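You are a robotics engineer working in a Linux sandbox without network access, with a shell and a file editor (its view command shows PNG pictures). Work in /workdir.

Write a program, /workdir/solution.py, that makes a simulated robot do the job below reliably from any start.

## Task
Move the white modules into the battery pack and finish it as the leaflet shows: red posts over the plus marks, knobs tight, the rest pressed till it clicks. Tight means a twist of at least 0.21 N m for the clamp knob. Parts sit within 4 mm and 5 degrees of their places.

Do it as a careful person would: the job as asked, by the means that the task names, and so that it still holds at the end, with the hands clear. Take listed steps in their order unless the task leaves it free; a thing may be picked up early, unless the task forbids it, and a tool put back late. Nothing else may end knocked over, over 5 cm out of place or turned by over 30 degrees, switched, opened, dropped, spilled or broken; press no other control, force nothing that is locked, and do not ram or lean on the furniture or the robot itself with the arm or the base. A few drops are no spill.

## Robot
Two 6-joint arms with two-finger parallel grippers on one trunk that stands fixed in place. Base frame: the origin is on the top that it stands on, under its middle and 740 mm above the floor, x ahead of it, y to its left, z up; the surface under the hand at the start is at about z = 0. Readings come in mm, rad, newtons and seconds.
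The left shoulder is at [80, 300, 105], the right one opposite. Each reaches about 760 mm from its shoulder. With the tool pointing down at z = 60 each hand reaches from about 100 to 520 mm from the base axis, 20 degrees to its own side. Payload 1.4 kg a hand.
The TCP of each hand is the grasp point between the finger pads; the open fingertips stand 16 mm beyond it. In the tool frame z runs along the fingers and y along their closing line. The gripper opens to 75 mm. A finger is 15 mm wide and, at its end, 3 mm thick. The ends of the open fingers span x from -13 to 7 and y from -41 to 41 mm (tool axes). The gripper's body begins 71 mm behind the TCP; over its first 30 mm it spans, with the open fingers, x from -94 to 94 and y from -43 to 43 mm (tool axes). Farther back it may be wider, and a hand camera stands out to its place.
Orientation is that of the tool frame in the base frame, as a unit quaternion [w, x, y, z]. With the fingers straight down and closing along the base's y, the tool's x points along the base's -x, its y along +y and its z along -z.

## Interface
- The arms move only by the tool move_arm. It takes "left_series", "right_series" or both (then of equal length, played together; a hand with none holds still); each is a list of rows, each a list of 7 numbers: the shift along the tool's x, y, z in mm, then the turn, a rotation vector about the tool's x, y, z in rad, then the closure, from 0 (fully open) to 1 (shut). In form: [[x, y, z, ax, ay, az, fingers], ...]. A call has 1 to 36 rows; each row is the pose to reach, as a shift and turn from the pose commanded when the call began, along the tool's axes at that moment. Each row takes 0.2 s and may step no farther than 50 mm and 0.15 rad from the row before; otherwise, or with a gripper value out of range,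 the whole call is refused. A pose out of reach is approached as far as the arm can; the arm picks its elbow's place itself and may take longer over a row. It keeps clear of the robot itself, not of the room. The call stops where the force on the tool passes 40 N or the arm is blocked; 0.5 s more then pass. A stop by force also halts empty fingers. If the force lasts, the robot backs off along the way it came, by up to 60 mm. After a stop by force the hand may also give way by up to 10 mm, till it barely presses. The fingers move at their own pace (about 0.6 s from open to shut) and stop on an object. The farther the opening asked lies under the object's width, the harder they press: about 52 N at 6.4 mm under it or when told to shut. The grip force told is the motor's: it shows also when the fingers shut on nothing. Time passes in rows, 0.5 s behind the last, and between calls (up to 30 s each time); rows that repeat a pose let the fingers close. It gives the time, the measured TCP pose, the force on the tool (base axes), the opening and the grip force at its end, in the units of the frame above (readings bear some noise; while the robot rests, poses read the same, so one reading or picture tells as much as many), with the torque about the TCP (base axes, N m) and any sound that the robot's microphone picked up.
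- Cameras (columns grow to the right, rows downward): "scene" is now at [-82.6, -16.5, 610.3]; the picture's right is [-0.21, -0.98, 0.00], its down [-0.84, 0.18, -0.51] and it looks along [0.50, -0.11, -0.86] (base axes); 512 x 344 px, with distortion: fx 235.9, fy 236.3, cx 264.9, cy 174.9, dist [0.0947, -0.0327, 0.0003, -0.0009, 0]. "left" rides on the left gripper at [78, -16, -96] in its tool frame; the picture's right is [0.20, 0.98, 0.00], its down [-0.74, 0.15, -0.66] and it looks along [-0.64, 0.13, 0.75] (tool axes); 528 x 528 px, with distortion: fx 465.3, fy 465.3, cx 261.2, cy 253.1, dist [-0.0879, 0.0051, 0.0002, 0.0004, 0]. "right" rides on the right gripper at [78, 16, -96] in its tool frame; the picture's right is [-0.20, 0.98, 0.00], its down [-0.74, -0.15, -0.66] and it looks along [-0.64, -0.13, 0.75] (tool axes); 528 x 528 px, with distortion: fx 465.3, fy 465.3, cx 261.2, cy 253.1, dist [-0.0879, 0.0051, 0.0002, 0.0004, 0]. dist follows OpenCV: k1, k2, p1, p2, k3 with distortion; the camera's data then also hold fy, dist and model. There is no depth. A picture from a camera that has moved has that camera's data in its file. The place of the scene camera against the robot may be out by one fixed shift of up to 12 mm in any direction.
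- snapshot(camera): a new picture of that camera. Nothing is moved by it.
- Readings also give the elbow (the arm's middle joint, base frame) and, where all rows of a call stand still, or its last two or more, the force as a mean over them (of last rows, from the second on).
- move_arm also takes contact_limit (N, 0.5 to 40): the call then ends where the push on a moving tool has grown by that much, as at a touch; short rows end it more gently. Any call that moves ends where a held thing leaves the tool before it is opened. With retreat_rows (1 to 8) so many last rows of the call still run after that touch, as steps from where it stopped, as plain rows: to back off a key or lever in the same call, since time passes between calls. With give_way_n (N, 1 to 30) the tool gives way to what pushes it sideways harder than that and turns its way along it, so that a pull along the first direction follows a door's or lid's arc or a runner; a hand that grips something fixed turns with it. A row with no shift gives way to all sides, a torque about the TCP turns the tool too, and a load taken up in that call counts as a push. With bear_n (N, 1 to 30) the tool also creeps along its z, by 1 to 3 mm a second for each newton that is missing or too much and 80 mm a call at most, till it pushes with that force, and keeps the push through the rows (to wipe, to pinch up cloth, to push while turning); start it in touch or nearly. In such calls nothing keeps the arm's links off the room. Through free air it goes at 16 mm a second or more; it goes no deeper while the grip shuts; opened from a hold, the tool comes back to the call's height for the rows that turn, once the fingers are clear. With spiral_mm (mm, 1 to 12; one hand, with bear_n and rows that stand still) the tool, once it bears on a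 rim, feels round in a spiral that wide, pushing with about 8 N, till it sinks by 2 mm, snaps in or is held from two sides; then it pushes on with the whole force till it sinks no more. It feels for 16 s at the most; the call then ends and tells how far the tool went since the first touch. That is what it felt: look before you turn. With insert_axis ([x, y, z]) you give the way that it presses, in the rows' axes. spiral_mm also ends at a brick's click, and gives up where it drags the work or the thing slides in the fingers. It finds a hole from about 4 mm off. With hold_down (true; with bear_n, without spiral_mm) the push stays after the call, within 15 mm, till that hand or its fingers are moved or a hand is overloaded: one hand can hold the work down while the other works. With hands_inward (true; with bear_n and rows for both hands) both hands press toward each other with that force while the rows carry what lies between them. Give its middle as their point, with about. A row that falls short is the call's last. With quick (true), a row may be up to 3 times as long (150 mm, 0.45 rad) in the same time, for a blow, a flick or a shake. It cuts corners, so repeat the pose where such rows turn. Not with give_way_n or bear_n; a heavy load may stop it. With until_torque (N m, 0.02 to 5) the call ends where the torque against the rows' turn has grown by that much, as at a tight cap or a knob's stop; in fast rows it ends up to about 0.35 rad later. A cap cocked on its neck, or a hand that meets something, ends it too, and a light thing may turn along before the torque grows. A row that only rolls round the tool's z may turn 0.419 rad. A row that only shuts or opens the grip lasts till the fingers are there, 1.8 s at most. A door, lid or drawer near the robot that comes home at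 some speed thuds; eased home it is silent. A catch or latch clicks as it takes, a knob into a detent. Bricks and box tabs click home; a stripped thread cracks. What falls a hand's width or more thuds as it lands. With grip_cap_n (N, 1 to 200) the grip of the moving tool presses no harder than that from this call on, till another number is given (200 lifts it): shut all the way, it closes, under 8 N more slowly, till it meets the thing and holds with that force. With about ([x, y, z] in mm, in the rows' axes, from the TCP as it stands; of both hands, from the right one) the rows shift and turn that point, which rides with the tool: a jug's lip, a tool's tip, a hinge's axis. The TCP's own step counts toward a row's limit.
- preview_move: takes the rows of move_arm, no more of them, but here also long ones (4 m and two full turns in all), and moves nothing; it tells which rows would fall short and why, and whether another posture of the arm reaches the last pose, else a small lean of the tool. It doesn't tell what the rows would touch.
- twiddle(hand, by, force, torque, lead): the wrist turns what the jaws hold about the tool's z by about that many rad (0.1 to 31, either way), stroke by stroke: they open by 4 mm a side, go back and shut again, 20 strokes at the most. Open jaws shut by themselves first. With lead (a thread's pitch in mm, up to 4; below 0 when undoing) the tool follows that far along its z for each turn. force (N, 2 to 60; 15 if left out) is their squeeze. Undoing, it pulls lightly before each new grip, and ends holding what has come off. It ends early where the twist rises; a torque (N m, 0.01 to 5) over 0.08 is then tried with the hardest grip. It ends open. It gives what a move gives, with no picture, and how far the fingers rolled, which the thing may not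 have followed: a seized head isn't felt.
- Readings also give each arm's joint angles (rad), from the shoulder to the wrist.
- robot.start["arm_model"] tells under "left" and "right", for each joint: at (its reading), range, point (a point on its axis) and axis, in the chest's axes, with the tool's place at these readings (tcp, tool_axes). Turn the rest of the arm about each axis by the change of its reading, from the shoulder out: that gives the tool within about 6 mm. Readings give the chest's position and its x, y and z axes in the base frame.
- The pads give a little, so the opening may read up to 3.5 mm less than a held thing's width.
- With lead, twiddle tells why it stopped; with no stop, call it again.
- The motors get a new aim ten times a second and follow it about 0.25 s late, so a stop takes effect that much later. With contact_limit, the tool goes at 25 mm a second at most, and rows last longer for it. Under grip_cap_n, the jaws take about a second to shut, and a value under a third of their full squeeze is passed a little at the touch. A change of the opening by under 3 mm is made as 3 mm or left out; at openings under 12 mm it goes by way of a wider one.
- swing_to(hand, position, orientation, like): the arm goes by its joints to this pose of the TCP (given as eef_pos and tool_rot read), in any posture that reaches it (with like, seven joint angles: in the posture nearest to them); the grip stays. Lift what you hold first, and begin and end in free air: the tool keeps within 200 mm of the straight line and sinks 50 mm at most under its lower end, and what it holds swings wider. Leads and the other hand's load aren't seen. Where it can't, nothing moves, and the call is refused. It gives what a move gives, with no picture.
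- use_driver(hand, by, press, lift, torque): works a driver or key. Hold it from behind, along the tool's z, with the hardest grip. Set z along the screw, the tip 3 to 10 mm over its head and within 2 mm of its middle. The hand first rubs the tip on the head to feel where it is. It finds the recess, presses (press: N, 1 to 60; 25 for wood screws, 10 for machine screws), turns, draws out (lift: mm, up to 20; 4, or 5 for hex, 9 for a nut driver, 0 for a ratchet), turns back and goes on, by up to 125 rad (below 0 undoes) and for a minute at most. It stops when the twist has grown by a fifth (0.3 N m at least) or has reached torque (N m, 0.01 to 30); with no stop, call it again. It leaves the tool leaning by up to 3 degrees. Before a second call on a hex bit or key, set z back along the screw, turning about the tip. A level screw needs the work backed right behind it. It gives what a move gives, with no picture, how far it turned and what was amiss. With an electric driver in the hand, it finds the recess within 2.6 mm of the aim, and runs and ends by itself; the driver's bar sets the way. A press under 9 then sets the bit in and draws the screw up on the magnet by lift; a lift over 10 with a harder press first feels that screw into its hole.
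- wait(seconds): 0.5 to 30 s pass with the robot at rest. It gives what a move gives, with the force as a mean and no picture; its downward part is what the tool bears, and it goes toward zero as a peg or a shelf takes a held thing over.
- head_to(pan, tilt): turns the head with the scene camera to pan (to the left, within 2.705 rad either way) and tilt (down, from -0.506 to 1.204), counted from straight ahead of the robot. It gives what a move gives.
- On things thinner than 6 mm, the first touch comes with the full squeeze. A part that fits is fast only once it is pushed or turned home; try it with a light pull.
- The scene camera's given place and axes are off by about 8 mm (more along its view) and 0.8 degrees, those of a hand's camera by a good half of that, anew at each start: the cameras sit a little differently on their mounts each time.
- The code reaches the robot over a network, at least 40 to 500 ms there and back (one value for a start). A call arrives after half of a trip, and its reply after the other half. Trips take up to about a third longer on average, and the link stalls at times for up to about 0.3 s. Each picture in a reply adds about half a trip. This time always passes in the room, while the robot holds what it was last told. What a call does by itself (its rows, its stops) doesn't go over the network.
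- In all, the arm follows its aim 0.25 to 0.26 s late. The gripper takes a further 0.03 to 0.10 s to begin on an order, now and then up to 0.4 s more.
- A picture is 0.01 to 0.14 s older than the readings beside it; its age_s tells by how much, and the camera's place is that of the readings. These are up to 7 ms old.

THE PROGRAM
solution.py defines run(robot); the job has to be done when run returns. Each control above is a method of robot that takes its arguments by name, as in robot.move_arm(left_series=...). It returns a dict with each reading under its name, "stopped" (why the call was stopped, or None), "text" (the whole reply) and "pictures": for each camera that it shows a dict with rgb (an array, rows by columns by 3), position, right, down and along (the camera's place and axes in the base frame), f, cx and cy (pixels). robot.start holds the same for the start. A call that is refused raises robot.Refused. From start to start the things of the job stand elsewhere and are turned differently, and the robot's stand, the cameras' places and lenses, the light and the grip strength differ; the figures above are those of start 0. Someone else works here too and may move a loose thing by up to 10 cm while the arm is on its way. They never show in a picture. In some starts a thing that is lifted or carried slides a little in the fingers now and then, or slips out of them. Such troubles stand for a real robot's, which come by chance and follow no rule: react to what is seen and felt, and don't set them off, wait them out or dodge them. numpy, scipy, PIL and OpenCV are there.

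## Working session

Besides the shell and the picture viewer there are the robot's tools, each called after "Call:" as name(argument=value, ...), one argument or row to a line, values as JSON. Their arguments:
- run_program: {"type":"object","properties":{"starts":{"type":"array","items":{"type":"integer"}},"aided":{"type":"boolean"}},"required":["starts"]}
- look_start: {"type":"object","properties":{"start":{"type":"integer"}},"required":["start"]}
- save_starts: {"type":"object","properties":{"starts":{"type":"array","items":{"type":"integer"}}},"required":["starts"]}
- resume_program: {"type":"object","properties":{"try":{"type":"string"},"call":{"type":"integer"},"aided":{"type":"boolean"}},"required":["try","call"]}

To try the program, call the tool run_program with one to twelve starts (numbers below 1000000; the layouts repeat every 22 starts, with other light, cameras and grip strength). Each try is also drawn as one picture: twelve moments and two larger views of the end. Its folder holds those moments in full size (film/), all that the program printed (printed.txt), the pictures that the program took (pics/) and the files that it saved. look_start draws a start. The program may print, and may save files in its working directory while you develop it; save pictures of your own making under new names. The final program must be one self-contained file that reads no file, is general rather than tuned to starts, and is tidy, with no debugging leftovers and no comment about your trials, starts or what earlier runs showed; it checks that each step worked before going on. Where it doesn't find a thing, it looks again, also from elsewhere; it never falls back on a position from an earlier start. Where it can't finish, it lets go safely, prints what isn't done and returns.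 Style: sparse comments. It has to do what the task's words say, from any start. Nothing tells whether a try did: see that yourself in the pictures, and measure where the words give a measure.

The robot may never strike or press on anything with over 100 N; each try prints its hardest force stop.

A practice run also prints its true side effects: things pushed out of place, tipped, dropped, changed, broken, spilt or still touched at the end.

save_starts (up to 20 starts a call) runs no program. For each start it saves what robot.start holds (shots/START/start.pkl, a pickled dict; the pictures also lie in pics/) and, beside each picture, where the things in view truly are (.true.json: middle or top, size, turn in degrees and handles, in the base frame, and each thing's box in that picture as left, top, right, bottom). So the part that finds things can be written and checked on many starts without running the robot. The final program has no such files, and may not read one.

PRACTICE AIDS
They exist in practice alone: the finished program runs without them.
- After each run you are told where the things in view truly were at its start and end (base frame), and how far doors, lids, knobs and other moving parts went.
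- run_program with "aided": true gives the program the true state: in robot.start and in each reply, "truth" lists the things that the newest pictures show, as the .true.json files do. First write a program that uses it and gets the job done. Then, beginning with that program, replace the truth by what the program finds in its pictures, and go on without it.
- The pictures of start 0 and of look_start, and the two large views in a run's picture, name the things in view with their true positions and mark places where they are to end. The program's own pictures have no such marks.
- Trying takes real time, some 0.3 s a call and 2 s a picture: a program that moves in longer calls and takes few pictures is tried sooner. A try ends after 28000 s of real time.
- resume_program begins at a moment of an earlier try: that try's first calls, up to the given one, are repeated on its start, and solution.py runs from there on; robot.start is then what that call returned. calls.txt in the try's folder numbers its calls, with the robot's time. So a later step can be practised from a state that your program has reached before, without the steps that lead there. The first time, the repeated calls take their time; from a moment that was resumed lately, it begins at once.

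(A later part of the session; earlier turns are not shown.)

```bash
cd /workdir; cat src/d_view.py src/e_world.py
```

```text
# Pictures, and the edges that a shape shows in them.

TABLE_RGB = np.array([94.0, 125.0, 155.0])


def lookup(img, uv):
    uv = np.asarray(uv, np.float32)
    grid = uv.reshape(-1, 2)
    pad = -len(grid) % 256
    grid = np.vstack([grid, np.zeros((pad + 256 * (not len(grid)), 2), np.float32)]).reshape(-1, 256, 2)
    out = cv2.remap(img, grid, None, cv2.INTER_LINEAR, borderMode=cv2.BORDER_REPLICATE)
    return out.reshape(-1, *img.shape[2:])[:uv.size // 2].reshape(*uv.shape[:-1], *img.shape[2:])


def table_colour(rgb):
    """The median colour of the blue top and the share of the picture that it fills."""
    c = rgb[::4, ::4].reshape(-1, 3).astype(float) + 10
    u, v = np.log(c[:, 0] / c[:, 1]), np.log(c[:, 2] / c[:, 1])
    blue = (v - u > 0.3) & (u > -0.75) & (u < -0.08) & (v > 0.05) & (c[:, 1] > 55)
    return (np.median(c[blue], axis=0) - 10, blue.mean()) if blue.sum() > 50 else (TABLE_RGB, 0.0)


class View:
    def __init__(self, picture, table=None):
        rgb = np.ascontiguousarray(picture["rgb"], np.uint8)
        self.h, self.w = rgb.shape[:2]
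        self.f = np.array([picture["f"], picture.get("fy", picture["f"])], float)
        self.c = np.array([picture["cx"], picture["cy"]], float)
        self.K = np.array([[self.f[0], 0, self.c[0]], [0, self.f[1], self.c[1]], [0, 0, 1]])
        dist = np.asarray(picture.get("dist", np.zeros(5)), float)
        mx, my = cv2.initUndistortRectifyMap(self.K, dist, None, self.K, (self.w, self.h), cv2.CV_32FC1)
        self.valid = ((mx > 1) & (my > 1) & (mx < self.w - 2) & (my < self.h - 2)).astype(np.float32)
        self.valid[[0, 1, -2, -1]] = self.valid[:, [0, 1, -2, -1]] = 0
        gain = (TABLE_RGB / (table_colour(rgb)[0] if table is None else table)).astype(np.float32)
        self.rgb = cv2.remap(rgb.astype(np.float32), mx, my, cv2.INTER_CUBIC, borderMode=cv2.BORDER_REPLICATE) * gain
        c = np.maximum(cv2.GaussianBlur(self.rgb, (0, 0), 0.6), 0) + 10
        u, v = np.log(c[..., 0] / c[..., 1]), np.log(c[..., 2] / c[..., 1])
        burnt = cv2.remap(rgb.min(2), mx, my, cv2.INTER_LINEAR) > 235
        self.hue, self.sat = np.degrees(np.arctan2(v, u)), np.where(burnt, 0, np.hypot(u, v))
        self.light = np.log(c.mean(2) / (TABLE_RGB.mean() + 10))
        axes = np.column_stack([picture["right"], picture["down"], picture["along"]])
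        left, _, right = np.linalg.svd(axes)
        self.told = pose(picture["position"], left @ right)
        self.maps = {}

    def like(self, colour):
        """How well each pixel fits a colour, from 0 to 1."""
        colour = COLOUR_NAMES[colour] if not isinstance(colour, str) else colour
        if colour not in self.maps:
            hue, spread, s0, s1, l0, l1 = COLOURS[colour]
            off = np.maximum(np.abs((self.hue - hue + 180) % 360 - 180) - spread, 0) / 7
            pale = np.maximum(np.maximum(s0 - self.sat, self.sat - s1), 0) / (0.035 + 0.15 * s0)
            dim = np.maximum(np.maximum(math.log(l0 + 0.01) - self.light, self.light - math.log(l1)), 0) / 0.18
            self.maps[colour] = np.exp(-0.5 * (off ** 2 + pale ** 2 + dim ** 2)).astype(np.float32)
        return self.maps[colour]

    def likes(self, colours, uv):
        out = np.ones(uv.shape[:-1], np.float32)
        for c in np.unique(colours):
            if c != ANY:
                out[colours == c] = lookup(self.like(c), uv[colours == c])
        return out

    def project(self, P):
        return P[..., :2] / np.maximum(P[..., 2:], 1.0) * self.f + self.c

    def rays(self, uv):
        uv = np.asarray(uv, float)
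        return np.concatenate([(uv - self.c) / self.f, np.ones(uv.shape[:-1] + (1,))], -1)

    def on_level(self, camera, uv, z):
        d = self.rays(uv) @ camera[:3, :3].T
        return camera[:3, 3] + d * ((z - camera[2, 3]) / np.minimum(d[..., 2:], -0.02))


def cast(rays, camera, scene):
    """Inverse depth, colour and index of what rays (camera's frame) hit in scene, a list of (shape, pose)."""
    near = np.maximum(-(rays @ camera[2, :3]) / max(camera[2, 3], 1.0), 0)
    colour = np.where(near > 1 / 1100, TABLE, ANY)
    which = np.full(len(rays), -1)
    lengths = np.linalg.norm(rays, axis=1)
    for k, (shape, T) in enumerate(scene):
        M = inv(T) @ camera
        to = (shape.middle - M[:3, 3]) @ M[:3, :3]
        gap = to @ to - shape.radius ** 2
        rows = np.flatnonzero(rays @ to > math.sqrt(gap) * lengths) if gap > 0 else np.arange(len(rays))
        if len(rows):
            w, solid = shape.cast(M[:3, 3], rays[rows] @ M[:3, :3].T)
            hit = w > near[rows]
            rows = rows[hit]
            near[rows], colour[rows], which[rows] = w[hit], shape.colours[solid[hit]], k
    return near, colour, which


class Edges:
    """Points on the edges that scene[index] shows, with their normals in the picture and the colours beside them."""

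    def __init__(self, view, camera, scene, index, step=4.0, most=700, border=0):
        shape, T = scene[index]
        M = inv(camera) @ T
        front = shape.planes[:, :3] @ inv(M)[:3, 3] > shape.planes[:, 3]
        a, b, f1, f2, crease = shape.edges.T
        P = apply(M, shape.corners)
        ids = np.flatnonzero(((front[f1] != front[f2]) | (front[f1] & (crease > 0))) & (np.maximum(P[a, 2], P[b, 2]) > 30))
        A, B = P[a[ids]], P[b[ids]]
        span = np.linalg.norm(view.f * (B - A)[:, :2] - (view.project((A + B) / 2) - view.c) * (B - A)[:, 2:], axis=1)
        count = span / np.maximum((A + B)[:, 2] / 2, 30) / step
        count = np.where(count > 0.35, np.clip(np.round(count), 1, 300), 0).astype(int)
        edge = np.repeat(ids, count)
        t = (np.arange(count.sum()) - np.repeat(np.cumsum(count) - count, count) + 0.5) / np.repeat(count, count)
        along = P[b[edge]] - P[a[edge]]
        Q = P[a[edge]] + t[:, None] * along
        uv = view.project(Q)
        d = view.project(Q + 1e-3 * along) - uv
        normal = np.column_stack([-d[:, 1], d[:, 0]]) / (np.linalg.norm(d, axis=1, keepdims=True) + 1e-12)
        keep = (Q[:, 2] > 30) & (uv.min(1) > -border) & (uv[:, 0] < view.w + border) & (uv[:, 1] < view.h + border)
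        keep = np.flatnonzero(keep if border else keep & (lookup(view.valid, uv) > 0.99))
        edge, t, Q, uv, normal = edge[keep], t[keep], Q[keep], uv[keep], normal[keep]

        reach = np.array([0, -0.7, 0.7, -2.2, 2.2])[:, None, None]
        near, colour, which = (v.reshape(5, -1) for v in cast(view.rays(uv + reach * normal).reshape(-1, 3), camera, scene))
        own = 1 / Q[:, 2]
        kink = np.abs(near[1] + near[2] - 2 * own) * view.f[0] / (0.7 * own)
        keep = (near[0] < 1 / (Q[:, 2] - 0.3)) & ((which[1] == index) | (which[2] == index))
        keep &= (near[3:].max(0) < 1 / (Q[:, 2] - 4)) | np.all((which[3:] == index) | (near[3:] < own), axis=0)
        keep &= (colour[1] != colour[2]) | (kink > 0.5)
        keep &= (colour[3] != colour[4]) | (colour[1] == colour[2])
        keep &= (colour[1] == colour[3]) & (colour[2] == colour[4])
        keep = np.flatnonzero(keep)
        self.thinned = max(1.0, len(keep) / most)
        keep = keep[(np.arange(min(most, len(keep))) * self.thinned).astype(int)]
        self.edge, self.t, self.uv, self.normal = edge[keep], t[keep], uv[keep], normal[keep]
        self.points = apply(inv(M), Q[keep])
        self.left, self.right = colour[3, keep], colour[4, keep]
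        self.telling = self.left != self.right
        self.length = step * self.thinned

    def __len__(self):
        return len(self.t)

    def search(self, view, reach, keep=3):
        """The likeliest places of each edge along its normal, and how well they fit."""
        s = np.arange(-reach - 3, reach + 3.1, 0.5)
        line = self.uv[:, None] + s[None, :, None] * self.normal[:, None]
        aside = 1.2 * self.normal[:, None, ::-1] * (1, -1)
        rgb = (lookup(view.rgb, line) + lookup(view.rgb, line + aside) + lookup(view.rgb, line - aside)) / 3
        grad = np.linalg.norm(rgb[:, 7:-1 - 2] + rgb[:, 6:-2 - 2] - rgb[:, 4:-4 - 2] - rgb[:, 3:-5 - 2], axis=2) / 3
        line, s = line[:, 5:-5], s[6:-6]
        level = rgb[:, 6:-6].mean(2)
        before, here, after = grad[:, :-2], grad[:, 1:-1], grad[:, 2:]
        line = line[:, 1:-1]
        off = 2.5 * self.normal[:, None]
        score = (view.likes(self.left, line - off) + 0.02) * (view.likes(self.right, line + off) + 0.02)
        rising = np.sign(rgb[:, 8:-4].sum(2) - rgb[:, 4:-8].sum(2))
        score[rising * (SHADE[self.right] - SHADE[self.left])[:, None] == -2] = 0
        floor = (2.5 + 0.04 * level) ** 2
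        score = score * here ** 2 / (here ** 2 + floor * np.where(self.telling, 4, 1)[:, None])
        score *= (here >= before) & (here > after) & (lookup(view.valid, line) > 0.99)
        place = s + 0.25 * np.clip((after - before) / np.maximum(2 * here - before - after, 1e-6), -1, 1)
        best = np.argsort(-score, axis=1)[:, :keep]
        self.found, self.score = np.take_along_axis(place, best, 1), np.take_along_axis(score, best, 1)
        self.score[~self.telling] *= 0.5
        return self

    def errors(self, view, M, sigma):
        """The points in the camera's frame at pose M, how far each lies off its found edge, and its weight."""
        Q = apply(M, self.points)
        r = self.found - np.sum((view.project(Q) - self.uv) * self.normal, axis=1)[:, None]
        w = self.score * np.exp(-0.5 * (r / sigma) ** 2)
        total = w.sum(1)
        return Q, (w * r).sum(1) / (total + 1e-9), total / (total + 0.15)

    def jacobian(self, view, Q, about=0.0):
        """Derivatives of the errors by a shift and a turn of the points, in the camera's frame."""
        g = self.normal * view.f / Q[:, 2:]
        g = np.column_stack([g, -np.sum(g * Q[:, :2], axis=1) / Q[:, 2]])
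        return np.hstack([g, np.cross(Q - about, g)])

    def agreement(self, view, uv, gap=2.5):
        """How well the colours beside the edges fit if these stand at uv (edges by guesses by 2), for each guess."""
        k = self.telling
        off = gap * self.normal[k][:, None]
        fit = view.likes(self.left[k], uv[k] - off) * view.likes(self.right[k], uv[k] + off)
        swapped = view.likes(self.left[k], uv[k] + off) * view.likes(self.right[k], uv[k] - off)
        inside = lookup(view.valid, uv[k])
        return ((fit - 0.7 * swapped * fit) * inside).sum(0) / (0.5 * inside.sum(0) + 0.5 * k.sum() + 1e-6)


# What is believed about the arms' errors, the cameras and the things: one Kalman filter.

TOLD_MOUNT = {"left": pose((78.3, -16.15, -95.4), rot((-0.5997, -0.4876, 1.3035))),
              "right": pose((78.1, 16.2, -97.9), rot((-0.5147, -0.6328, 1.6893)))}
OFFSET, FLEX, PLAY, BASE, SLACK, MOUNT = (slice(6 * k, 6 * k + 6) for k in range(6))
ARM_MEAN = np.concatenate([np.zeros(6), np.array([0, 0.04, -0.04, 0.42, 0.55, 0]) * DEG,
                           np.array([-0.18, -0.05, 0, -0.07, -0.13, -0.09]) * DEG, spread((0, 0, -1.3), (0, -1, 0)), np.zeros(12)])
ARM_SD = np.concatenate([np.array([0.7, 0.7, 0.7, 2.4, 1.6, 3.2]) * DEG, np.array([0, 0.05, 0.06, 0.15, 0.15, 0]) * DEG,
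                         np.full(6, 0.06 * DEG), spread((9, 4, 2.5), (0.4, 0.5, 0)), spread(0.35, 0.09), spread(3.5, 0.3)])
ON_TABLE = spread((60, 60, 0.15), (0.1, 0.1, 15))
LYING = spread((60, 60, 0.8), (2.5, 2.5, 15))


class Thing:
    def __init__(self, kind, T, at):
        self.kind, self.shape, self.T, self.at = kind, kind.shape, T, at
        self.hand, self.width = None, 0.0
        self.loose = kind.mass > 0

    def __repr__(self):
        return self.kind.name


class Posture:
    """An arm as it is read: its joints, the way each moved last, the finger gap and the force that it exerts."""

    def __init__(self, hand):
        self.hand, self.q, self.way, self.gap, self.push = hand, np.zeros(6), np.zeros(6), 75.0, np.zeros(6)
        self.held = None
        self.seen_at = None

    def weight(self, frames):
        torque = own_weight(frames)
        if self.held:
            centre = apply(frames[-1] @ self.held.T, self.held.shape.middle)
            torque = torque + torque_of(frames, centre, np.array([0, 0, -9.81 * self.held.kind.mass]))
        return torque


class World:
    def __init__(self):
        self.arms = {hand: Posture(hand) for hand in HANDS}
        self.at = {"left": slice(0, 36), "right": slice(36, 72), "scene": slice(72, 78)}
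        self.x = np.concatenate([ARM_MEAN, ARM_MEAN, np.zeros(6)])
        self.x[self.at["right"]][MOUNT][2] = 2.5
        self.P = np.diag(np.concatenate([ARM_SD, ARM_SD, spread(10, 0.7)]) ** 2)
        self.head, self.things, self.spare = None, [], []
        self.rng = np.random.default_rng(0)

    def all(self, kind):
        return [thing for thing in self.things if thing.kind is kind]

    def add(self, kind, T, sd, like=None):
        if not self.spare:
            self.spare.append(slice(len(self.P), len(self.P) + 6))
            self.P = np.pad(self.P, (0, 6))
        thing = Thing(kind, T, self.spare.pop())
        self.things.append(thing)
        self.define(thing, T, sd, like)
        return thing

    def remove(self, thing):
        self.things.remove(thing)
        self.spare.append(thing.at)

    def define(self, thing, T, sd, like=None):
        """Sets a thing's pose anew; like, a pose and its derivatives, is what it stands or hangs on."""
        thing.T = T
        J = np.zeros((6, len(self.P)))
        if like is not None:
            J[:, :like[1].shape[1]] = lever(T[:3, 3] - like[0][:3, 3]) @ like[1]
        JP = J @ self.P
        self.P[thing.at], self.P[:, thing.at] = JP, JP.T
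        self.P[thing.at, thing.at] = JP @ J.T + np.diag(sd ** 2)

    def loosen(self, at, sd):
        self.P[at, at] += np.diag(sd ** 2)

    def arm_pose(self, hand, q, way, derivatives=False):
        x, arm = self.x[self.at[hand]], self.arms[hand]
        weight = arm.weight(chain(hand, q)) - arm.push
        frames = chain(hand, q + x[OFFSET] + x[FLEX] * weight + x[PLAY] * way)
        foot = pose(arm_foot(hand))
        base = nudged(foot, x[BASE]) @ inv(foot)
        T = nudged(base @ frames[-1], x[SLACK])
        if not derivatives:
            return T
        J, joints = np.zeros((6, len(self.P))), both_turned(base) @ jacobian(frames)
        J[:, self.at[hand]][:, :30] = np.hstack([joints, joints * weight, joints * way, lever(T[:3, 3] - foot[:3, 3]), np.eye(6)])
        return T, J

    def tool(self, hand, derivatives=False):
        return self.arm_pose(hand, self.arms[hand].q, self.arms[hand].way, derivatives)

    def joints_for(self, hand, T, way=np.zeros(6), near=None):
        """The readings at which the tool truly stands at T."""
        q = ik(hand, T)[0] if near is None else near
        for _ in range(3 if near is None else 2):
            q = ik(hand, T @ inv(self.arm_pose(hand, q, way)) @ fk(hand, q))[0]
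        return q

    def riding(self, hand, local, at):
        T, J = self.tool(hand, True)
        J = lever(T[:3, :3] @ local[:3, 3]) @ J
        J[:, at] += both_turned(T)
        return T @ local, J

    def mount(self, hand):
        return nudged(TOLD_MOUNT[hand], self.x[self.at[hand]][MOUNT])

    def camera(self, eye):
        if eye in HANDS:
            return self.riding(eye, self.mount(eye), slice(self.at[eye].stop - 6, self.at[eye].stop))
        J = np.zeros((6, len(self.P)))
        J[:, self.at[eye]] = np.eye(6)
        return nudged(self.head, self.x[self.at[eye]]), J

    def place(self, thing):
        if thing.hand:
            return self.riding(thing.hand, thing.T, thing.at)
        J = np.zeros((6, len(self.P)))
        J[:, thing.at] = np.eye(6)
        return thing.T, J

    def where(self, thing):
        return self.tool(thing.hand) @ thing.T if thing.hand else thing.T

    def robot_parts(self, eye=None):
        parts = [(TRUNK, np.eye(4))]
        for hand, arm in self.arms.items():
            parts.append((gripper_shape(round(arm.gap, 1)), self.tool(hand)))
            if hand != eye:
                parts += list(zip(LINKS, chain(hand, arm.q + self.x[self.at[hand]][OFFSET])))
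        return parts

    def scene(self, eye):
        return [(thing.shape, self.where(thing)) for thing in self.things] + self.robot_parts(eye)

    def aim(self, eye, view):
        """Takes in where a camera stood for a picture."""
        if eye in HANDS:
            arm = self.arms[eye]
            arm.q = ik(eye, view.told @ inv(TOLD_MOUNT[eye]))[0]
            moved = 9.0 if arm.seen_at is None else np.abs(arm.q - arm.seen_at).max()
            keep, arm.seen_at = math.exp(-moved / 0.5 - 0.1 * (moved > 0.002)), arm.q
            at = slice(self.at[eye].start + SLACK.start, self.at[eye].start + SLACK.stop)
            self.x[at] *= keep
            self.P[at] *= keep
            self.P[:, at] *= keep
            self.loosen(at, ARM_SD[SLACK] * math.sqrt(1 - keep ** 2))
        else:
            if self.head is not None:
                self.loosen(self.at[eye], spread(8, 0.7) * angle_between(self.head, view.told))
            self.head = view.told

    def state(self):
        return self.x.copy(), [thing.T for thing in self.things]

    def set_state(self, state, change=None):
        self.x = state[0].copy() if change is None else state[0] + change[:len(self.x)]
        for thing, T in zip(self.things, state[1]):
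            thing.T = T if change is None else nudged(T, change[thing.at])

    def relative(self, eye, thing):
        """The pose of a thing (None: the eye's own gripper) in a camera's frame, and its derivatives."""
        C, JC = self.camera(eye)
        T, JT = self.place(thing) if thing else self.tool(eye, True)
        return C, inv(C) @ T, both_turned(C).T @ (JT - lever(T[:3, 3] - C[:3, 3]) @ JC)

    def sweep(self, view, edges, M, S):
        """The best change of pose M, of covariance S, by the colours beside the edges."""
        Q = apply(M, edges.points)
        values, vectors = np.linalg.eigh(S)
        L = vectors * np.sqrt(np.maximum(values, 0))
        moves = L[:3].T + np.cross(L[3:].T, (Q - M[:3, 3])[:, None])
        B = (moves[..., :2] - moves[..., 2:] * (Q[:, :2] / Q[:, 2:])[:, None]) * view.f / Q[:, None, 2:]
        values, vectors = np.linalg.eigh(np.einsum("nji,nki->jk", B, B) / len(B))
        pixels = np.sqrt(np.maximum(values, 1e-9))
        if pixels.max() < 1.8 or edges.telling.sum() < 6:
            return np.zeros(6), min(pixels.max(), 6.0)
        B = np.einsum("nji,jk->nik", B, vectors).astype(np.float32)
        guesses = self.rng.normal(size=(int(np.clip(20 * np.prod(np.maximum(1, pixels / 2.5)), 150, 5000)), 6)) * 1.3
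        guesses[0] = 0
        size = np.clip(0.12 * np.ptp(edges.uv, axis=0).min(), 1.5, 4.5)
        for gap, jitter in ((size, 3.0), (min(size, 3.0), 1.5), (min(size, 2.5), 0.0)):
            uv = edges.uv[:, None].astype(np.float32) + (B @ guesses.T.astype(np.float32)).transpose(0, 2, 1)
            best = guesses[np.argsort(0.004 * np.sum(guesses ** 2, axis=1) - edges.agreement(view, uv, gap))[:20]]
            guesses = np.vstack([best, np.repeat(best, 15, 0) + self.rng.normal(size=(300, 6)) * np.minimum(jitter / pixels, 0.5)])
        return L @ vectors @ best[0], 2.5

    def fit(self, eye, view, thing, near=None, least=0.45, gate=30.0):
        """Fits a thing's edges in a picture and takes the result in; gives the share that fit, None if too little shows."""
        start, change = self.state(), np.zeros(len(self.P))
        index = self.things.index(thing) if thing else len(self.things) + 1 + (eye == "right") * (1 + len(LINKS))
        floor = np.diag((spread(0.12, 0.08) if eye in HANDS else spread(1.5, 0.8)) ** 2)
        C, M, H = self.relative(eye, thing)
        S = H @ self.P @ H.T + floor
        edges = Edges(view, C, self.scene(eye), index, step=5 if eye in HANDS else 2.5, most=220)
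        if len(edges) < 8:
            return None
        searched = S
        if near is not None:
            N = both_turned(C).T @ np.diag(near ** -2.0) @ both_turned(C)
            searched = np.linalg.inv(np.linalg.inv(S) + N)
        offset, doubt = self.sweep(view, edges, M, searched)
        for sigma in (doubt, 1.2, 0.7) if doubt > 1.5 else (1.3, 0.7):
            pull = np.linalg.solve(S, offset)
            change = self.P @ H.T @ pull
            self.set_state(start, change)
            C, M, H = self.relative(eye, thing)
            S, base = H @ self.P @ H.T + floor, H @ change
            edges = Edges(view, C, self.scene(eye), index, step=3.5 if eye in HANDS else 2, most=500)
            if len(edges) < 8:
                self.set_state(start)
                return None
            edges.search(view, math.ceil(2 * sigma + 1.5))
            offset = base + floor @ pull
            for wide in (1.5, 1, 1):
                moved = nudged(M, offset - base)
                Q, r, w = edges.errors(view, moved, wide * sigma)
                if thing is None:
                    w = w * (edges.points[:, 2] > -42) * edges.telling
                J = edges.jacobian(view, Q, moved[:3, 3])
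                weighted = J.T * w * min(1, edges.length / 25) / (0.3 + 0.3 * sigma) ** 2
                A = weighted @ J
                offset = S @ np.linalg.solve(np.eye(6) + A @ S, A @ offset + weighted @ r)
        pull = np.linalg.solve(S, offset)
        counted = np.where(edges.telling, 1.0, 0.3) * (True if thing else edges.points[:, 2] > -42)
        share = float(counted @ w / (counted.sum() + 2))
        self.last_fit = dict(edges=edges, w=w, M=moved, surprise=float(pull @ offset), share=share)
        if share < least or pull @ offset > gate:
            self.set_state(start)
            return min(share, 0.99 * least)
        PH = self.P @ H.T
        self.set_state(start, PH @ pull)
        self.P -= PH @ np.linalg.solve(np.eye(6) + A @ S, A) @ PH.T
        self.P = (self.P + self.P.T) / 2
        return share
```

```bash
cd /workdir; cat src/f_find.py src/g_arm.py
```

```text
# Finding things in a picture by their colours.

def rests_period(kind, rest):
    return kind.period if abs(rest[2, 2]) > 0.9 else 2 * math.pi


class Finder:
    def __init__(self, world, ground, eye, view):
        self.ground, self.eye, self.view = ground, eye, view
        self.cell = 1 if eye == "scene" else 3
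        columns, rows = np.meshgrid(np.arange(0, view.w, self.cell), np.arange(0, view.h, self.cell))
        self.uv = np.stack([columns, rows], -1).astype(np.float32)
        self.rays = view.rays(self.uv).reshape(-1, 3)
        self.camera = world.camera(eye)[0]
        self.near = np.zeros(columns.shape, np.float32)
        self.known = np.full(columns.shape, -1)
        self.cover(world.scene(eye))

    def cover(self, scene):
        near, colour, which = (v.reshape(self.near.shape) for v in cast(self.rays, self.camera, scene))
        hit = (which >= 0) & (near > self.near)
        self.near[hit], self.known[hit] = near[hit], colour[hit]

    def seeds(self, kind, most):
        """Middles of the patches of a kind's colour that nothing known accounts for."""
        view, level = self.view, apply(kind.rests[0], kind.anchor)[2]
        ground = view.on_level(self.camera, self.uv, level)
        depth = (ground - self.camera[:3, 3]) @ self.camera[:3, 2]
        usable = self.ground.holds(ground) & (depth < (1200 if self.eye == "scene" else 620))
        taken = cv2.dilate((self.known >= 0).astype(np.uint8), np.ones((3, 3), np.uint8)) > 0
        like = (view.like(kind.colour) * view.valid)[::self.cell, ::self.cell] * usable * ~taken
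        patch = min(kind.shape.radius * 0.35, 40) if kind not in (CHASSIS, MODULE) else 12
        size = patch * view.f[0] / np.median(depth[usable]) / self.cell if usable.any() else 1
        around = cv2.GaussianBlur(view.like(kind.colour)[::self.cell, ::self.cell].copy(), (0, 0), 3 * max(size, 1))
        like = cv2.GaussianBlur(like, (0, 0), max(size, 1)) - around * (kind.shape.radius < 60)
        reach = 2 * int(max(size, 1.5)) + 1
        rows, columns = np.nonzero((like >= cv2.dilate(like, np.ones((reach, reach), np.uint8))) & (like > 0.1))
        order = np.argsort(-like[rows, columns])[:most]
        return ground[rows[order], columns[order]]

    def match(self, kind, poses, slide):
        """The best of these poses, each shifted in the picture by up to slide (mm): its score and the pose."""
        view, camera, shape = self.view, self.camera, kind.shape
        into = inv(camera)
        middle = apply(into @ poses[0], shape.middle)
        corners = np.vstack([apply(into @ T, shape.hull) for T in poses])
        if corners[:, 2].min() < 40:
            return -1.0, poses[0]
        uv = view.project(corners)
        step = max(shape.radius * view.f[0] / middle[2] / (30 if shape.radius > 100 else 17), 0.7)
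        pad = int(slide * view.f[0] / middle[2] / step) + 1
        low, count = uv.min(0) - (3 + pad) * step, np.minimum(np.ptp(uv, axis=0) / step, 150).astype(int) + 7 + 2 * pad
        grid = low + step * np.stack(np.meshgrid(np.arange(count[0]), np.arange(count[1])), -1)
        hidden = lookup(self.near, grid / self.cell)
        shown = lookup(view.valid, grid) * (hidden < 1 / (middle[2] + 0.2 * shape.radius))
        table = lookup(view.like("table"), grid)
        inside = {c: shown * ((lookup(view.like(c), grid) if c != ANY else 0.7 - 0.7 * table) * 1.3 - 0.3 - 0.7 * table)
                  for c in np.unique(shape.colours)}
        main = np.bincount(shape.colours, [np.prod(np.sort(np.ptp(s.corners, axis=0))[1:]) for s in shape.solids]).argmax()
        around = shown * (hidden == 0) * (table - (lookup(view.like(main), grid) if main != ANY else 0))
        inner = grid[pad:-pad, pad:-pad]
        rays, best = view.rays(inner).reshape(-1, 3), (-1.0, poses[0])
        for T in poses:
            M = inv(T) @ camera
            near, solid = (v.reshape(inner.shape[:2]) for v in shape.cast(M[:3, 3], rays @ M[:3, :3].T))
            body = near > 0
            ring = (cv2.dilate(body.astype(np.uint8), np.ones((5, 5), np.uint8)) > 0) & ~body
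            total, weights = 0.0, 1e-6
            for evidence, mask in [(around, ring)] + [(inside[c], body & (shape.colours[solid] == c)) for c in inside]:
                if mask.any():
                    weight = math.sqrt(mask.sum())
                    total = total + cv2.matchTemplate(evidence.astype(np.float32), mask.astype(np.float32), cv2.TM_CCORR) / weight
                    weights += weight
            if body.any() and total.max() / weights > best[0]:
                shift = (np.array(np.unravel_index(total.argmax(), total.shape))[::-1] - pad) * step
                centre = apply(T, shape.middle)
                there = view.on_level(camera, view.project(apply(into, centre)) + shift, centre[2])
                best = (float(total.max() / weights), shifted(T, there - centre))
        return best

    def guess(self, kind, seed, rest):
        period = rests_period(kind, rest)
        stride = min(0.3, 14 / kind.shape.radius)
        yaws = np.linspace(0, period, math.ceil(period / stride), endpoint=False)
        anchor = apply(rest, kind.anchor)
        poses = [flat(*seed[:2], yaw) @ pose((-anchor[0], -anchor[1], 0)) @ rest for yaw in yaws]
        score, T = self.match(kind, poses, 20 if kind in (CHASSIS, MODULE) else 0.7 * kind.shape.radius)
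        if score > 0.1:
            centre = pose(apply(T, kind.shape.middle) * (1, 1, 0))
            turns = np.linspace(-1, 1, 7) * min(stride, period / 2) if period > 0.1 else [0]
            score, T = self.match(kind, [centre @ flat(0, 0, a) @ inv(centre) @ T for a in turns], 0.12 * kind.shape.radius)
        return score, T

    def leaflet(self):
        """The leaflet's pose by its lower edge: paper behind it, table before it and beside its ends."""
        def strip(x0, x1, y0, y1):
            return np.array([(x, y, 0) for x in np.linspace(x0, x1, 9) for y in (y0, y1)])

        view, into = self.view, inv(self.camera)
        taken = cv2.dilate((self.known >= 0).astype(np.float32), np.ones((3, 3), np.uint8))
        paper, table = view.like("paper") * view.valid * (1 - taken), np.maximum(view.like("table") * view.valid, 0.7 * taken)
        parts = ((paper, strip(-200, 200, 5, 14)), (table, strip(-200, 200, -14, -7)), (table, strip(224, 250, -4, 12)),
                 (table, strip(-250, -224, -4, 12)), (paper, strip(170, 200, 5, 14)), (paper, strip(-200, -170, 5, 14)),
                 (1 - table, strip(-190, 190, 50, 110)))
        places = np.stack(np.meshgrid(np.arange(330, 740, 4), np.arange(-520, 521, 8), 0), -1).reshape(-1, 1, 3)
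        best = (0.0, None)
        for yaw in np.arange(-0.5, 0.51, 0.04) - math.pi / 2:
            score, left = np.ones(len(places)), np.arange(len(places))
            for evidence, points in parts:
                uv = view.project(apply(into, places[left] + points @ rz(yaw).T))
                score[left] *= 0.15 + 0.85 * lookup(evidence, uv).mean(1)
                left = left[score[left] > max(best[0], 0.02)]
            if len(left):
                k = left[score[left].argmax()]
                best = (float(score[k]), flat(*places[k, 0, :2], yaw))
        return best

    def guesses(self, kind, least):
        if kind is LEAFLET:
            found = [self.leaflet()] if self.eye == "scene" else []
        else:
            found = [self.guess(kind, seed, rest) for seed in self.seeds(kind, 6 + kind.count) for rest in kind.rests]
        return [guess for guess in found if guess[0] > least]


class Ground:
    """Where the table has been seen, in cells of 10 mm."""

    def __init__(self):
        self.points = np.stack(np.meshgrid(np.arange(-150, 851, 10.0), np.arange(-950, 951, 10.0), 0.0), -1)[:, :, 0]
        self.table = np.zeros(self.points.shape[:2], bool)
        self.bare, self.outline = self.table.copy(), self.table.astype(np.uint8)

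    def under(self, scene):
        mask = np.zeros(self.table.shape, np.uint8)
        for shape, T in scene:
            for solid in shape.solids if shape is TRUNK else [shape]:
                cells = (apply(T, solid.corners) - self.points[0, 0])[:, :2] / 10
                cv2.fillConvexPoly(mask, cv2.convexHull(np.round(cells).astype(np.int32)), 1)
        return mask

    def note(self, view, camera, scene):
        Q = apply(inv(camera), self.points)
        bare = (Q[..., 2] > 50) & (Q[..., 2] < 1200) & (lookup(view.like("table") * view.valid, view.project(Q)) > 0.6)
        self.bare |= bare
        self.table |= bare | (cv2.dilate(self.under(scene), np.ones((3, 3), np.uint8)) > 0)
        cells = cv2.findNonZero(cv2.morphologyEx(self.table.astype(np.uint8), cv2.MORPH_OPEN, np.ones((5, 5), np.uint8)))
        if cells is not None:
            cv2.fillConvexPoly(self.outline, cv2.convexHull(cells), 1)

    def holds(self, P):
        return lookup(cv2.erode(self.outline, np.ones((3, 3), np.uint8)), (P - self.points[0, 0])[..., :2] / 10) > 0

    def near(self, point, reach):
        return np.exp(-np.sum((self.points - point)[..., :2] ** 2, axis=-1) / reach ** 2)

    def room(self, obstacles):
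        free = cv2.morphologyEx(self.table.astype(np.uint8), cv2.MORPH_CLOSE, np.ones((2, 2), np.uint8)) & ~self.under(obstacles)
        return 10 * cv2.distanceTransform(free, cv2.DIST_L2, 5)

    def unexplained(self, scene):
        """For each cell, how much table about it has neither been seen bare nor lies by something known."""
        known = cv2.dilate(self.under(scene), np.ones((3, 3), np.uint8))
        open_cells = cv2.erode(self.outline, np.ones((5, 5), np.uint8)) & ~known & ~self.bare
        return cv2.GaussianBlur(open_cells.astype(np.float32), (0, 0), 3)


FITS = 0.38
LARGE = (CHASSIS, FRAME, MODULE, FULL_RACK)
SEARCH_ORDER = ((CHASSIS,), (FRAME, MODULE, FULL_RACK), (LEAFLET,), (LINK, PLUG, MONITOR, KNOB), (STAND,), (SPACER, RED_CAP, BLACK_CAP))


class Eyes:
    def __init__(self, robot, world):
        self.robot, self.world, self.ground = robot, world, Ground()
        self.tables, self.leads = {eye: [] for eye in world.at}, []

    def view_of(self, eye, picture):
        colour, share = table_colour(picture["rgb"])
        if share > 0.12:
            self.tables[eye].append(colour)
        view = View(picture, np.median(self.tables[eye], axis=0) if self.tables[eye] else colour)
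        self.world.aim(eye, view)
        return view

    def take(self, eye):
        return self.view_of(eye, self.robot.snapshot(camera=eye)["pictures"][eye])

    def lacks(self, kind):
        if kind in (FULL_RACK, SPACER) and bool(self.world.all(RACK)) != (kind is SPACER):
            return False
        return len(self.world.all(kind)) < kind.count

    def missing(self):
        return [kind for group in SEARCH_ORDER for kind in group if self.lacks(kind)]

    def shown(self, eye, view, thing):
        """The share of a thing that should show in a picture, and how much of that shows bare table instead."""
        camera, T = self.world.camera(eye)[0], self.world.where(thing)
        Q = apply(inv(camera) @ T, thing.shape.hull)
        uv = view.project(Q)
        if Q[:, 2].max() < 30 or np.any(uv.max(0) < 0) or np.any(uv.min(0) > (view.w, view.h)):
            return 0.0, 0.0
        low, high = np.maximum(uv.min(0), -300), np.minimum(uv.max(0), 830)
        uv = np.stack(np.meshgrid(*np.linspace(low, high, 22).T), -1).reshape(-1, 2)
        uv = uv[cast(view.rays(uv), camera, [(thing.shape, T)])[2] == 0]
        if not len(uv):
            return 0.0, 0.0
        free = (cast(view.rays(uv), camera, self.world.scene(eye))[2] == self.world.things.index(thing)) * lookup(view.valid, uv)
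        return float(free.mean()), float(free @ lookup(view.like("table"), uv) / (free.sum() + 1))

    def in_range(self, eye, things, farthest):
        camera, order = self.world.camera(eye)[0], []
        for thing in things:
            x, y, z = apply(inv(camera) @ self.world.where(thing), thing.shape.middle)
            if z < farthest + thing.shape.radius and max(abs(x), abs(y)) < (1.15 if eye == "scene" else 0.6) * z + 1.3 * thing.shape.radius:
                order.append(thing)
        return sorted(order, key=lambda t: KINDS.index(t.kind))

    def track(self, eye, view, things, farthest=520):
        """Fits the things that are in range; gives those that fit."""
        return [t for t in self.in_range(eye, things, farthest) if (self.world.fit(eye, view, t, least=FITS) or 0) >= FITS]

    def look(self, eye, view=None):
        """Takes in a picture: known things are fitted, those that have gone are dropped, missing ones are sought."""
        view, world = view or self.take(eye), self.world
        farthest = 520 if eye in HANDS else 1100
        known = [t for t in world.things if t.kind is not LEAFLET and not t.hand]
        fitted = self.track(eye, view, known, farthest)
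        for thing in self.in_range(eye, known, farthest):
            if thing not in fitted and thing.loose:
                share, bare = self.shown(eye, view, thing)
                if share > 0.5 and bare > 0.55:
                    world.remove(thing)
        self.ground.note(view, world.camera(eye)[0], [(t.shape, t.T) for t in world.things if not t.hand])
        return fitted + self.discover(eye, view)

    def discover(self, eye, view):
        finder, found = Finder(self.world, self.ground, eye, view) if self.missing() else None, []
        for group in SEARCH_ORDER:
            guesses = [(*guess, kind) for kind in group if self.lacks(kind) for guess in finder.guesses(kind, 0.15)]
            for score, T, kind in sorted(guesses, key=lambda guess: -guess[0]):
                if self.lacks(kind) and (kind is LEAFLET or self.is_vacant(kind, T)):
                    plain = score > 0.25 if eye in HANDS or kind is LEAFLET else score > 0.42 and kind in LARGE
                    new = self.confirm(eye, view, kind, T) if plain else []
                    if new:
                        finder.cover([(thing.shape, thing.T) for thing in new])
                    elif kind is not LEAFLET:
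                        self.leads.append((kind, T, score))
                    found += new
        return found

    def is_vacant(self, kind, T):
        others = [(t.shape, t.T) for t in self.world.things if not t.hand and t.kind is not LEAFLET] + [(TRUNK, np.eye(4))]
        centre = apply(T, kind.shape.middle)[None]
        return all(gap_between(kind.shape, T, shape, at, 1) > -4.5 and shape.distance(apply(inv(at), centre), 1) > 0
                   for shape, at in others)

    def confirm(self, eye, view, kind, T):
        """Adds a thing where its edges bear the guess out, with what belongs to it."""
        world = self.world
        thing = world.add(kind, T, LYING if kind in (MONITOR, PLUG) else ON_TABLE)
        if kind is LEAFLET:
            return [thing]
        least, shows = 0.5 if eye in HANDS else 0.35, self.shown(eye, view, thing)[0] > (0.4 if kind in LARGE else 0.6)
        if not shows or (world.fit(eye, view, thing, spread(3, 3), least) or 0) < least:
            world.remove(thing)
            return []
        like, tight = world.place(thing), spread((1, 1, 0.1), (0.2, 0.2, 0.7))
        if kind is FULL_RACK:
            spacers = [world.add(SPACER, thing.T @ slot, tight, like) for slot in SLOTS]
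            rack = world.add(RACK, thing.T, tight, world.place(thing))
            world.remove(thing)
            return spacers + [rack]
        if kind is FRAME and not world.all(REST):
            return [thing, world.add(REST, shifted(thing.T, (0, 0, -14)), 3 * tight, like)]
        return [thing]


# Driving an arm: its joints are soft and stick, so each is led by what it is expected to trail.

STIFFNESS = np.array([80.0, 80.0, 80.0, 10.0, 10.0, 10.0])
LEAD = np.array([0.0, 0.0, 0.0, 0.6, 0.6, 0.5])
AIM_NOISE = spread(0.55, 0.115)
FULL_GAP = 75.0


class Trouble(Exception):
    pass


class Lag:
    """Learns how far each joint rests short of its command, by its load and the way it moved last."""

    def __init__(self):
        self.x = np.zeros((6, 6))
        self.x[:, 2] = np.array([0.45, 0.9, 1.1, 1.35, 1.05, 0.75]) * DEG
        self.x[1:3, 3] = 0.02 * DEG
        sd = np.column_stack([np.full(6, 0.25), 3 / STIFFNESS, [0.15, 0.35, 0.35, 0.35, 0.3, 0.25], 3 / STIFFNESS,
                              np.full(6, 0.1), np.full(6, 0.08)]) * DEG
        self.local = sd[:, 4:]
        self.P = np.array([np.diag(row ** 2) for row in sd])
        self.at = np.zeros(6)

    @staticmethod
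    def terms(weight, way):
        return np.column_stack([np.ones(6), weight, way, way * np.abs(weight), np.ones(6), way])

    def expected(self, weight, way):
        return np.sum(self.x * self.terms(weight, way), axis=1)

    def learn(self, q, weight, way, lag, noise):
        keep, self.at = math.exp(-np.abs(q - self.at).max() / 0.6 - 0.02), q
        fade = np.array([1, 1, 1, 1, keep, keep])
        self.x *= fade
        self.P *= np.outer(fade, fade)
        self.P[:, [4, 5], [4, 5]] += self.local ** 2 * (1 - keep ** 2)
        for j in np.flatnonzero(way):
            h = self.terms(weight, way)[j]
            gain, miss = self.P[j] @ h, lag[j] - h @ self.x[j]
            variance = h @ gain + noise[j]
            variance *= max(1.0, abs(miss) / (2 * math.sqrt(variance)))
            self.x[j] += gain * miss / variance
            self.P[j] -= np.outer(gain, gain) / variance


def eased(count):
    t = np.arange(1, count + 1) / count
    return t * t * (3 - 2 * t)


def ways_along(path):
    """The way in which each joint is to be led in each row of a path, and how far it goes after its last turn."""
    way, extreme, turn, ways = np.zeros(6), path[0], path[0], []
    for q in list(path[2:]) + [path[-1]]:
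        moved = q - extreme
        turning = (np.abs(moved) > 0.06 * DEG) & (np.sign(moved) != way)
        way, turn = np.where(turning, np.sign(moved), way), np.where(turning, extreme, turn)
        extreme = np.where(moved * way > 0, q, extreme)
        ways.append(way)
    return np.array(ways), np.where(turn == path[0], np.inf, np.abs(extreme - turn))


class Arm:
    def __init__(self, robot, world, hand):
        self.robot, self.world, self.hand = robot, world, hand
        self.posture, self.lag = world.arms[hand], Lag()
        self.closure, self.push, self.push_at = 0.0, 0.0, np.zeros(3)
        self.sounds, self.other = [], None
        self.read(robot.start)
        self.command = self.reading

    def read(self, reply):
        self.reading = pose(reply[self.hand + "_eef_pos"], from_quat(reply[self.hand + "_tool_rot"]))
        self.posture.q = ik(self.hand, self.reading)[0]
        self.posture.gap = float(reply[self.hand + "_finger_gap"])

    def call(self, name, **arguments):
        reply = getattr(self.robot, name)(**arguments)
        self.read(reply)
        self.other.read(reply)
        self.sounds += sounds_in(reply)
        return reply

    @property
    def tool(self):
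        return self.world.tool(self.hand)

    def anchor(self):
        """Makes the commanded pose a known one, after a call that has left it unknown."""
        self.push, self.posture.push = 0.0, np.zeros(6)
        T = fk(self.hand, self.led(self.posture.q, np.zeros(6), 0.0)[0])
        self.call("swing_to", hand=self.hand, position=T[:3, 3].tolist(), orientation=to_quat(T[:3, :3]),
                  like=joints_as_read(self.hand, self.posture.q))
        self.command = T

    def led(self, q, way, push):
        """The command under which the joints rest at q, pushing down with that force."""
        frames = chain(self.hand, q)
        own, weight = own_weight(frames), self.posture.weight(frames)
        exerted = torque_of(frames, apply(frames[-1], self.push_at), np.array([0, 0, -push]))
        return q + self.lag.expected(weight, way) + (exerted + own - weight) / STIFFNESS, weight, exerted

    def send(self, commands):
        poses, q = [self.command], ik(self.hand, self.command)[0]
        for target in commands:
            target = np.clip(target, Q_LOW + (0.01, 0.01, 0.4, 0.01, 0.01, 0.01), Q_HIGH - 0.01)
            T = fk(self.hand, target)
            parts = int(max(np.linalg.norm(T[:3, 3] - poses[-1][:3, 3]) / 46, angle_between(T, poses[-1]) / 0.135)) + 1
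            poses += [blend(poses[-1], T, k / parts) for k in range(1, parts + 1)]
        for first in range(1, len(poses), 36):
            steps = [inv(self.command) @ T for T in poses[first:first + 36]]
            rows = [[*D[:3, 3].tolist(), *rotvec(D[:3, :3]).tolist(), self.closure] for D in steps]
            reply = self.call("move_arm", **{self.hand + "_series": rows})
            self.command = poses[first:first + 36][-1]
            short = any("out of reach" in key for key in reply)
            if reply["stopped"] or short:
                self.anchor()
            if reply["stopped"]:
                raise Trouble(f"the {self.hand} arm was stopped: {reply['stopped']}")

    def follow(self, path, push=0.0, touching=False):
        """Takes the joints through a path of readings, while the downward push goes over to that force."""
        count = max(len(path), math.ceil(abs(push - self.push) / 4))
        path = np.array([self.posture.q] + list(path) + [path[-1]] * (count - len(path) + 2))
        pushes = self.push + (push - self.push) * np.minimum(np.arange(1, len(path)) / count, 1)
        ways, run = ways_along(path)
        commands = [self.led(q, way, force)[0] + LEAD * step
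                    for q, way, force, step in zip(path[1:], ways, pushes, np.diff(path, axis=0))]
        resting, weight, exerted = self.led(path[-1], np.zeros(6), push)
        touching = touching or push or self.push
        self.push, self.posture.push = push, exerted
        self.send(commands + ([] if push else [resting]))
        self.posture.way = np.where(ways[-1] != 0, ways[-1], self.posture.way)
        if not touching:
            inverse = np.linalg.pinv(jacobian(chain(self.hand, path[-1])))
            lag = self.lag.expected(weight, ways[-1]) + path[-1] - self.posture.q
            self.lag.learn(path[-1], weight, ways[-1] * (run > 0.5 * DEG), lag, inverse ** 2 @ AIM_NOISE ** 2 + (0.05 * DEG) ** 2)

    def joints_for(self, T):
        return self.world.joints_for(self.hand, T, self.posture.way)

    def line(self, A, B, step=20.0):
        count = math.ceil(1.5 * max(np.linalg.norm(B[:3, 3] - A[:3, 3]) / step, angle_between(A, B) / 0.08))
        return [self.joints_for(blend(A, B, s)) for s in eased(max(count, 3))]

    def move(self, T, step=20.0, **how):
        self.follow(self.line(self.tool, T, step), **how)

    def miss(self, T, points):
        """How far points that ride with the tool are from their places at pose T; height counts for less."""
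        return float(np.linalg.norm((apply(self.tool, points) - apply(T, points)) * (1, 1, 0.5), axis=1).max())

    def settle(self, T, points, within, tries=5):
        for attempt in range(tries):
            if self.miss(T, points) < within * (1 + 0.15 * attempt):
                break
            self.move(T, 10)

    def grip(self, gap):
        self.closure = float(np.clip(1 - gap / FULL_GAP, 0, 1))
        reply = self.call("move_arm", **{self.hand + "_series": [[0.0] * 6 + [self.closure]]})
        if reply["stopped"]:
            self.anchor()


def sounds_in(reply):
    return [str(value) for key, value in reply.items() if "sound" in key or "heard" in key]
```

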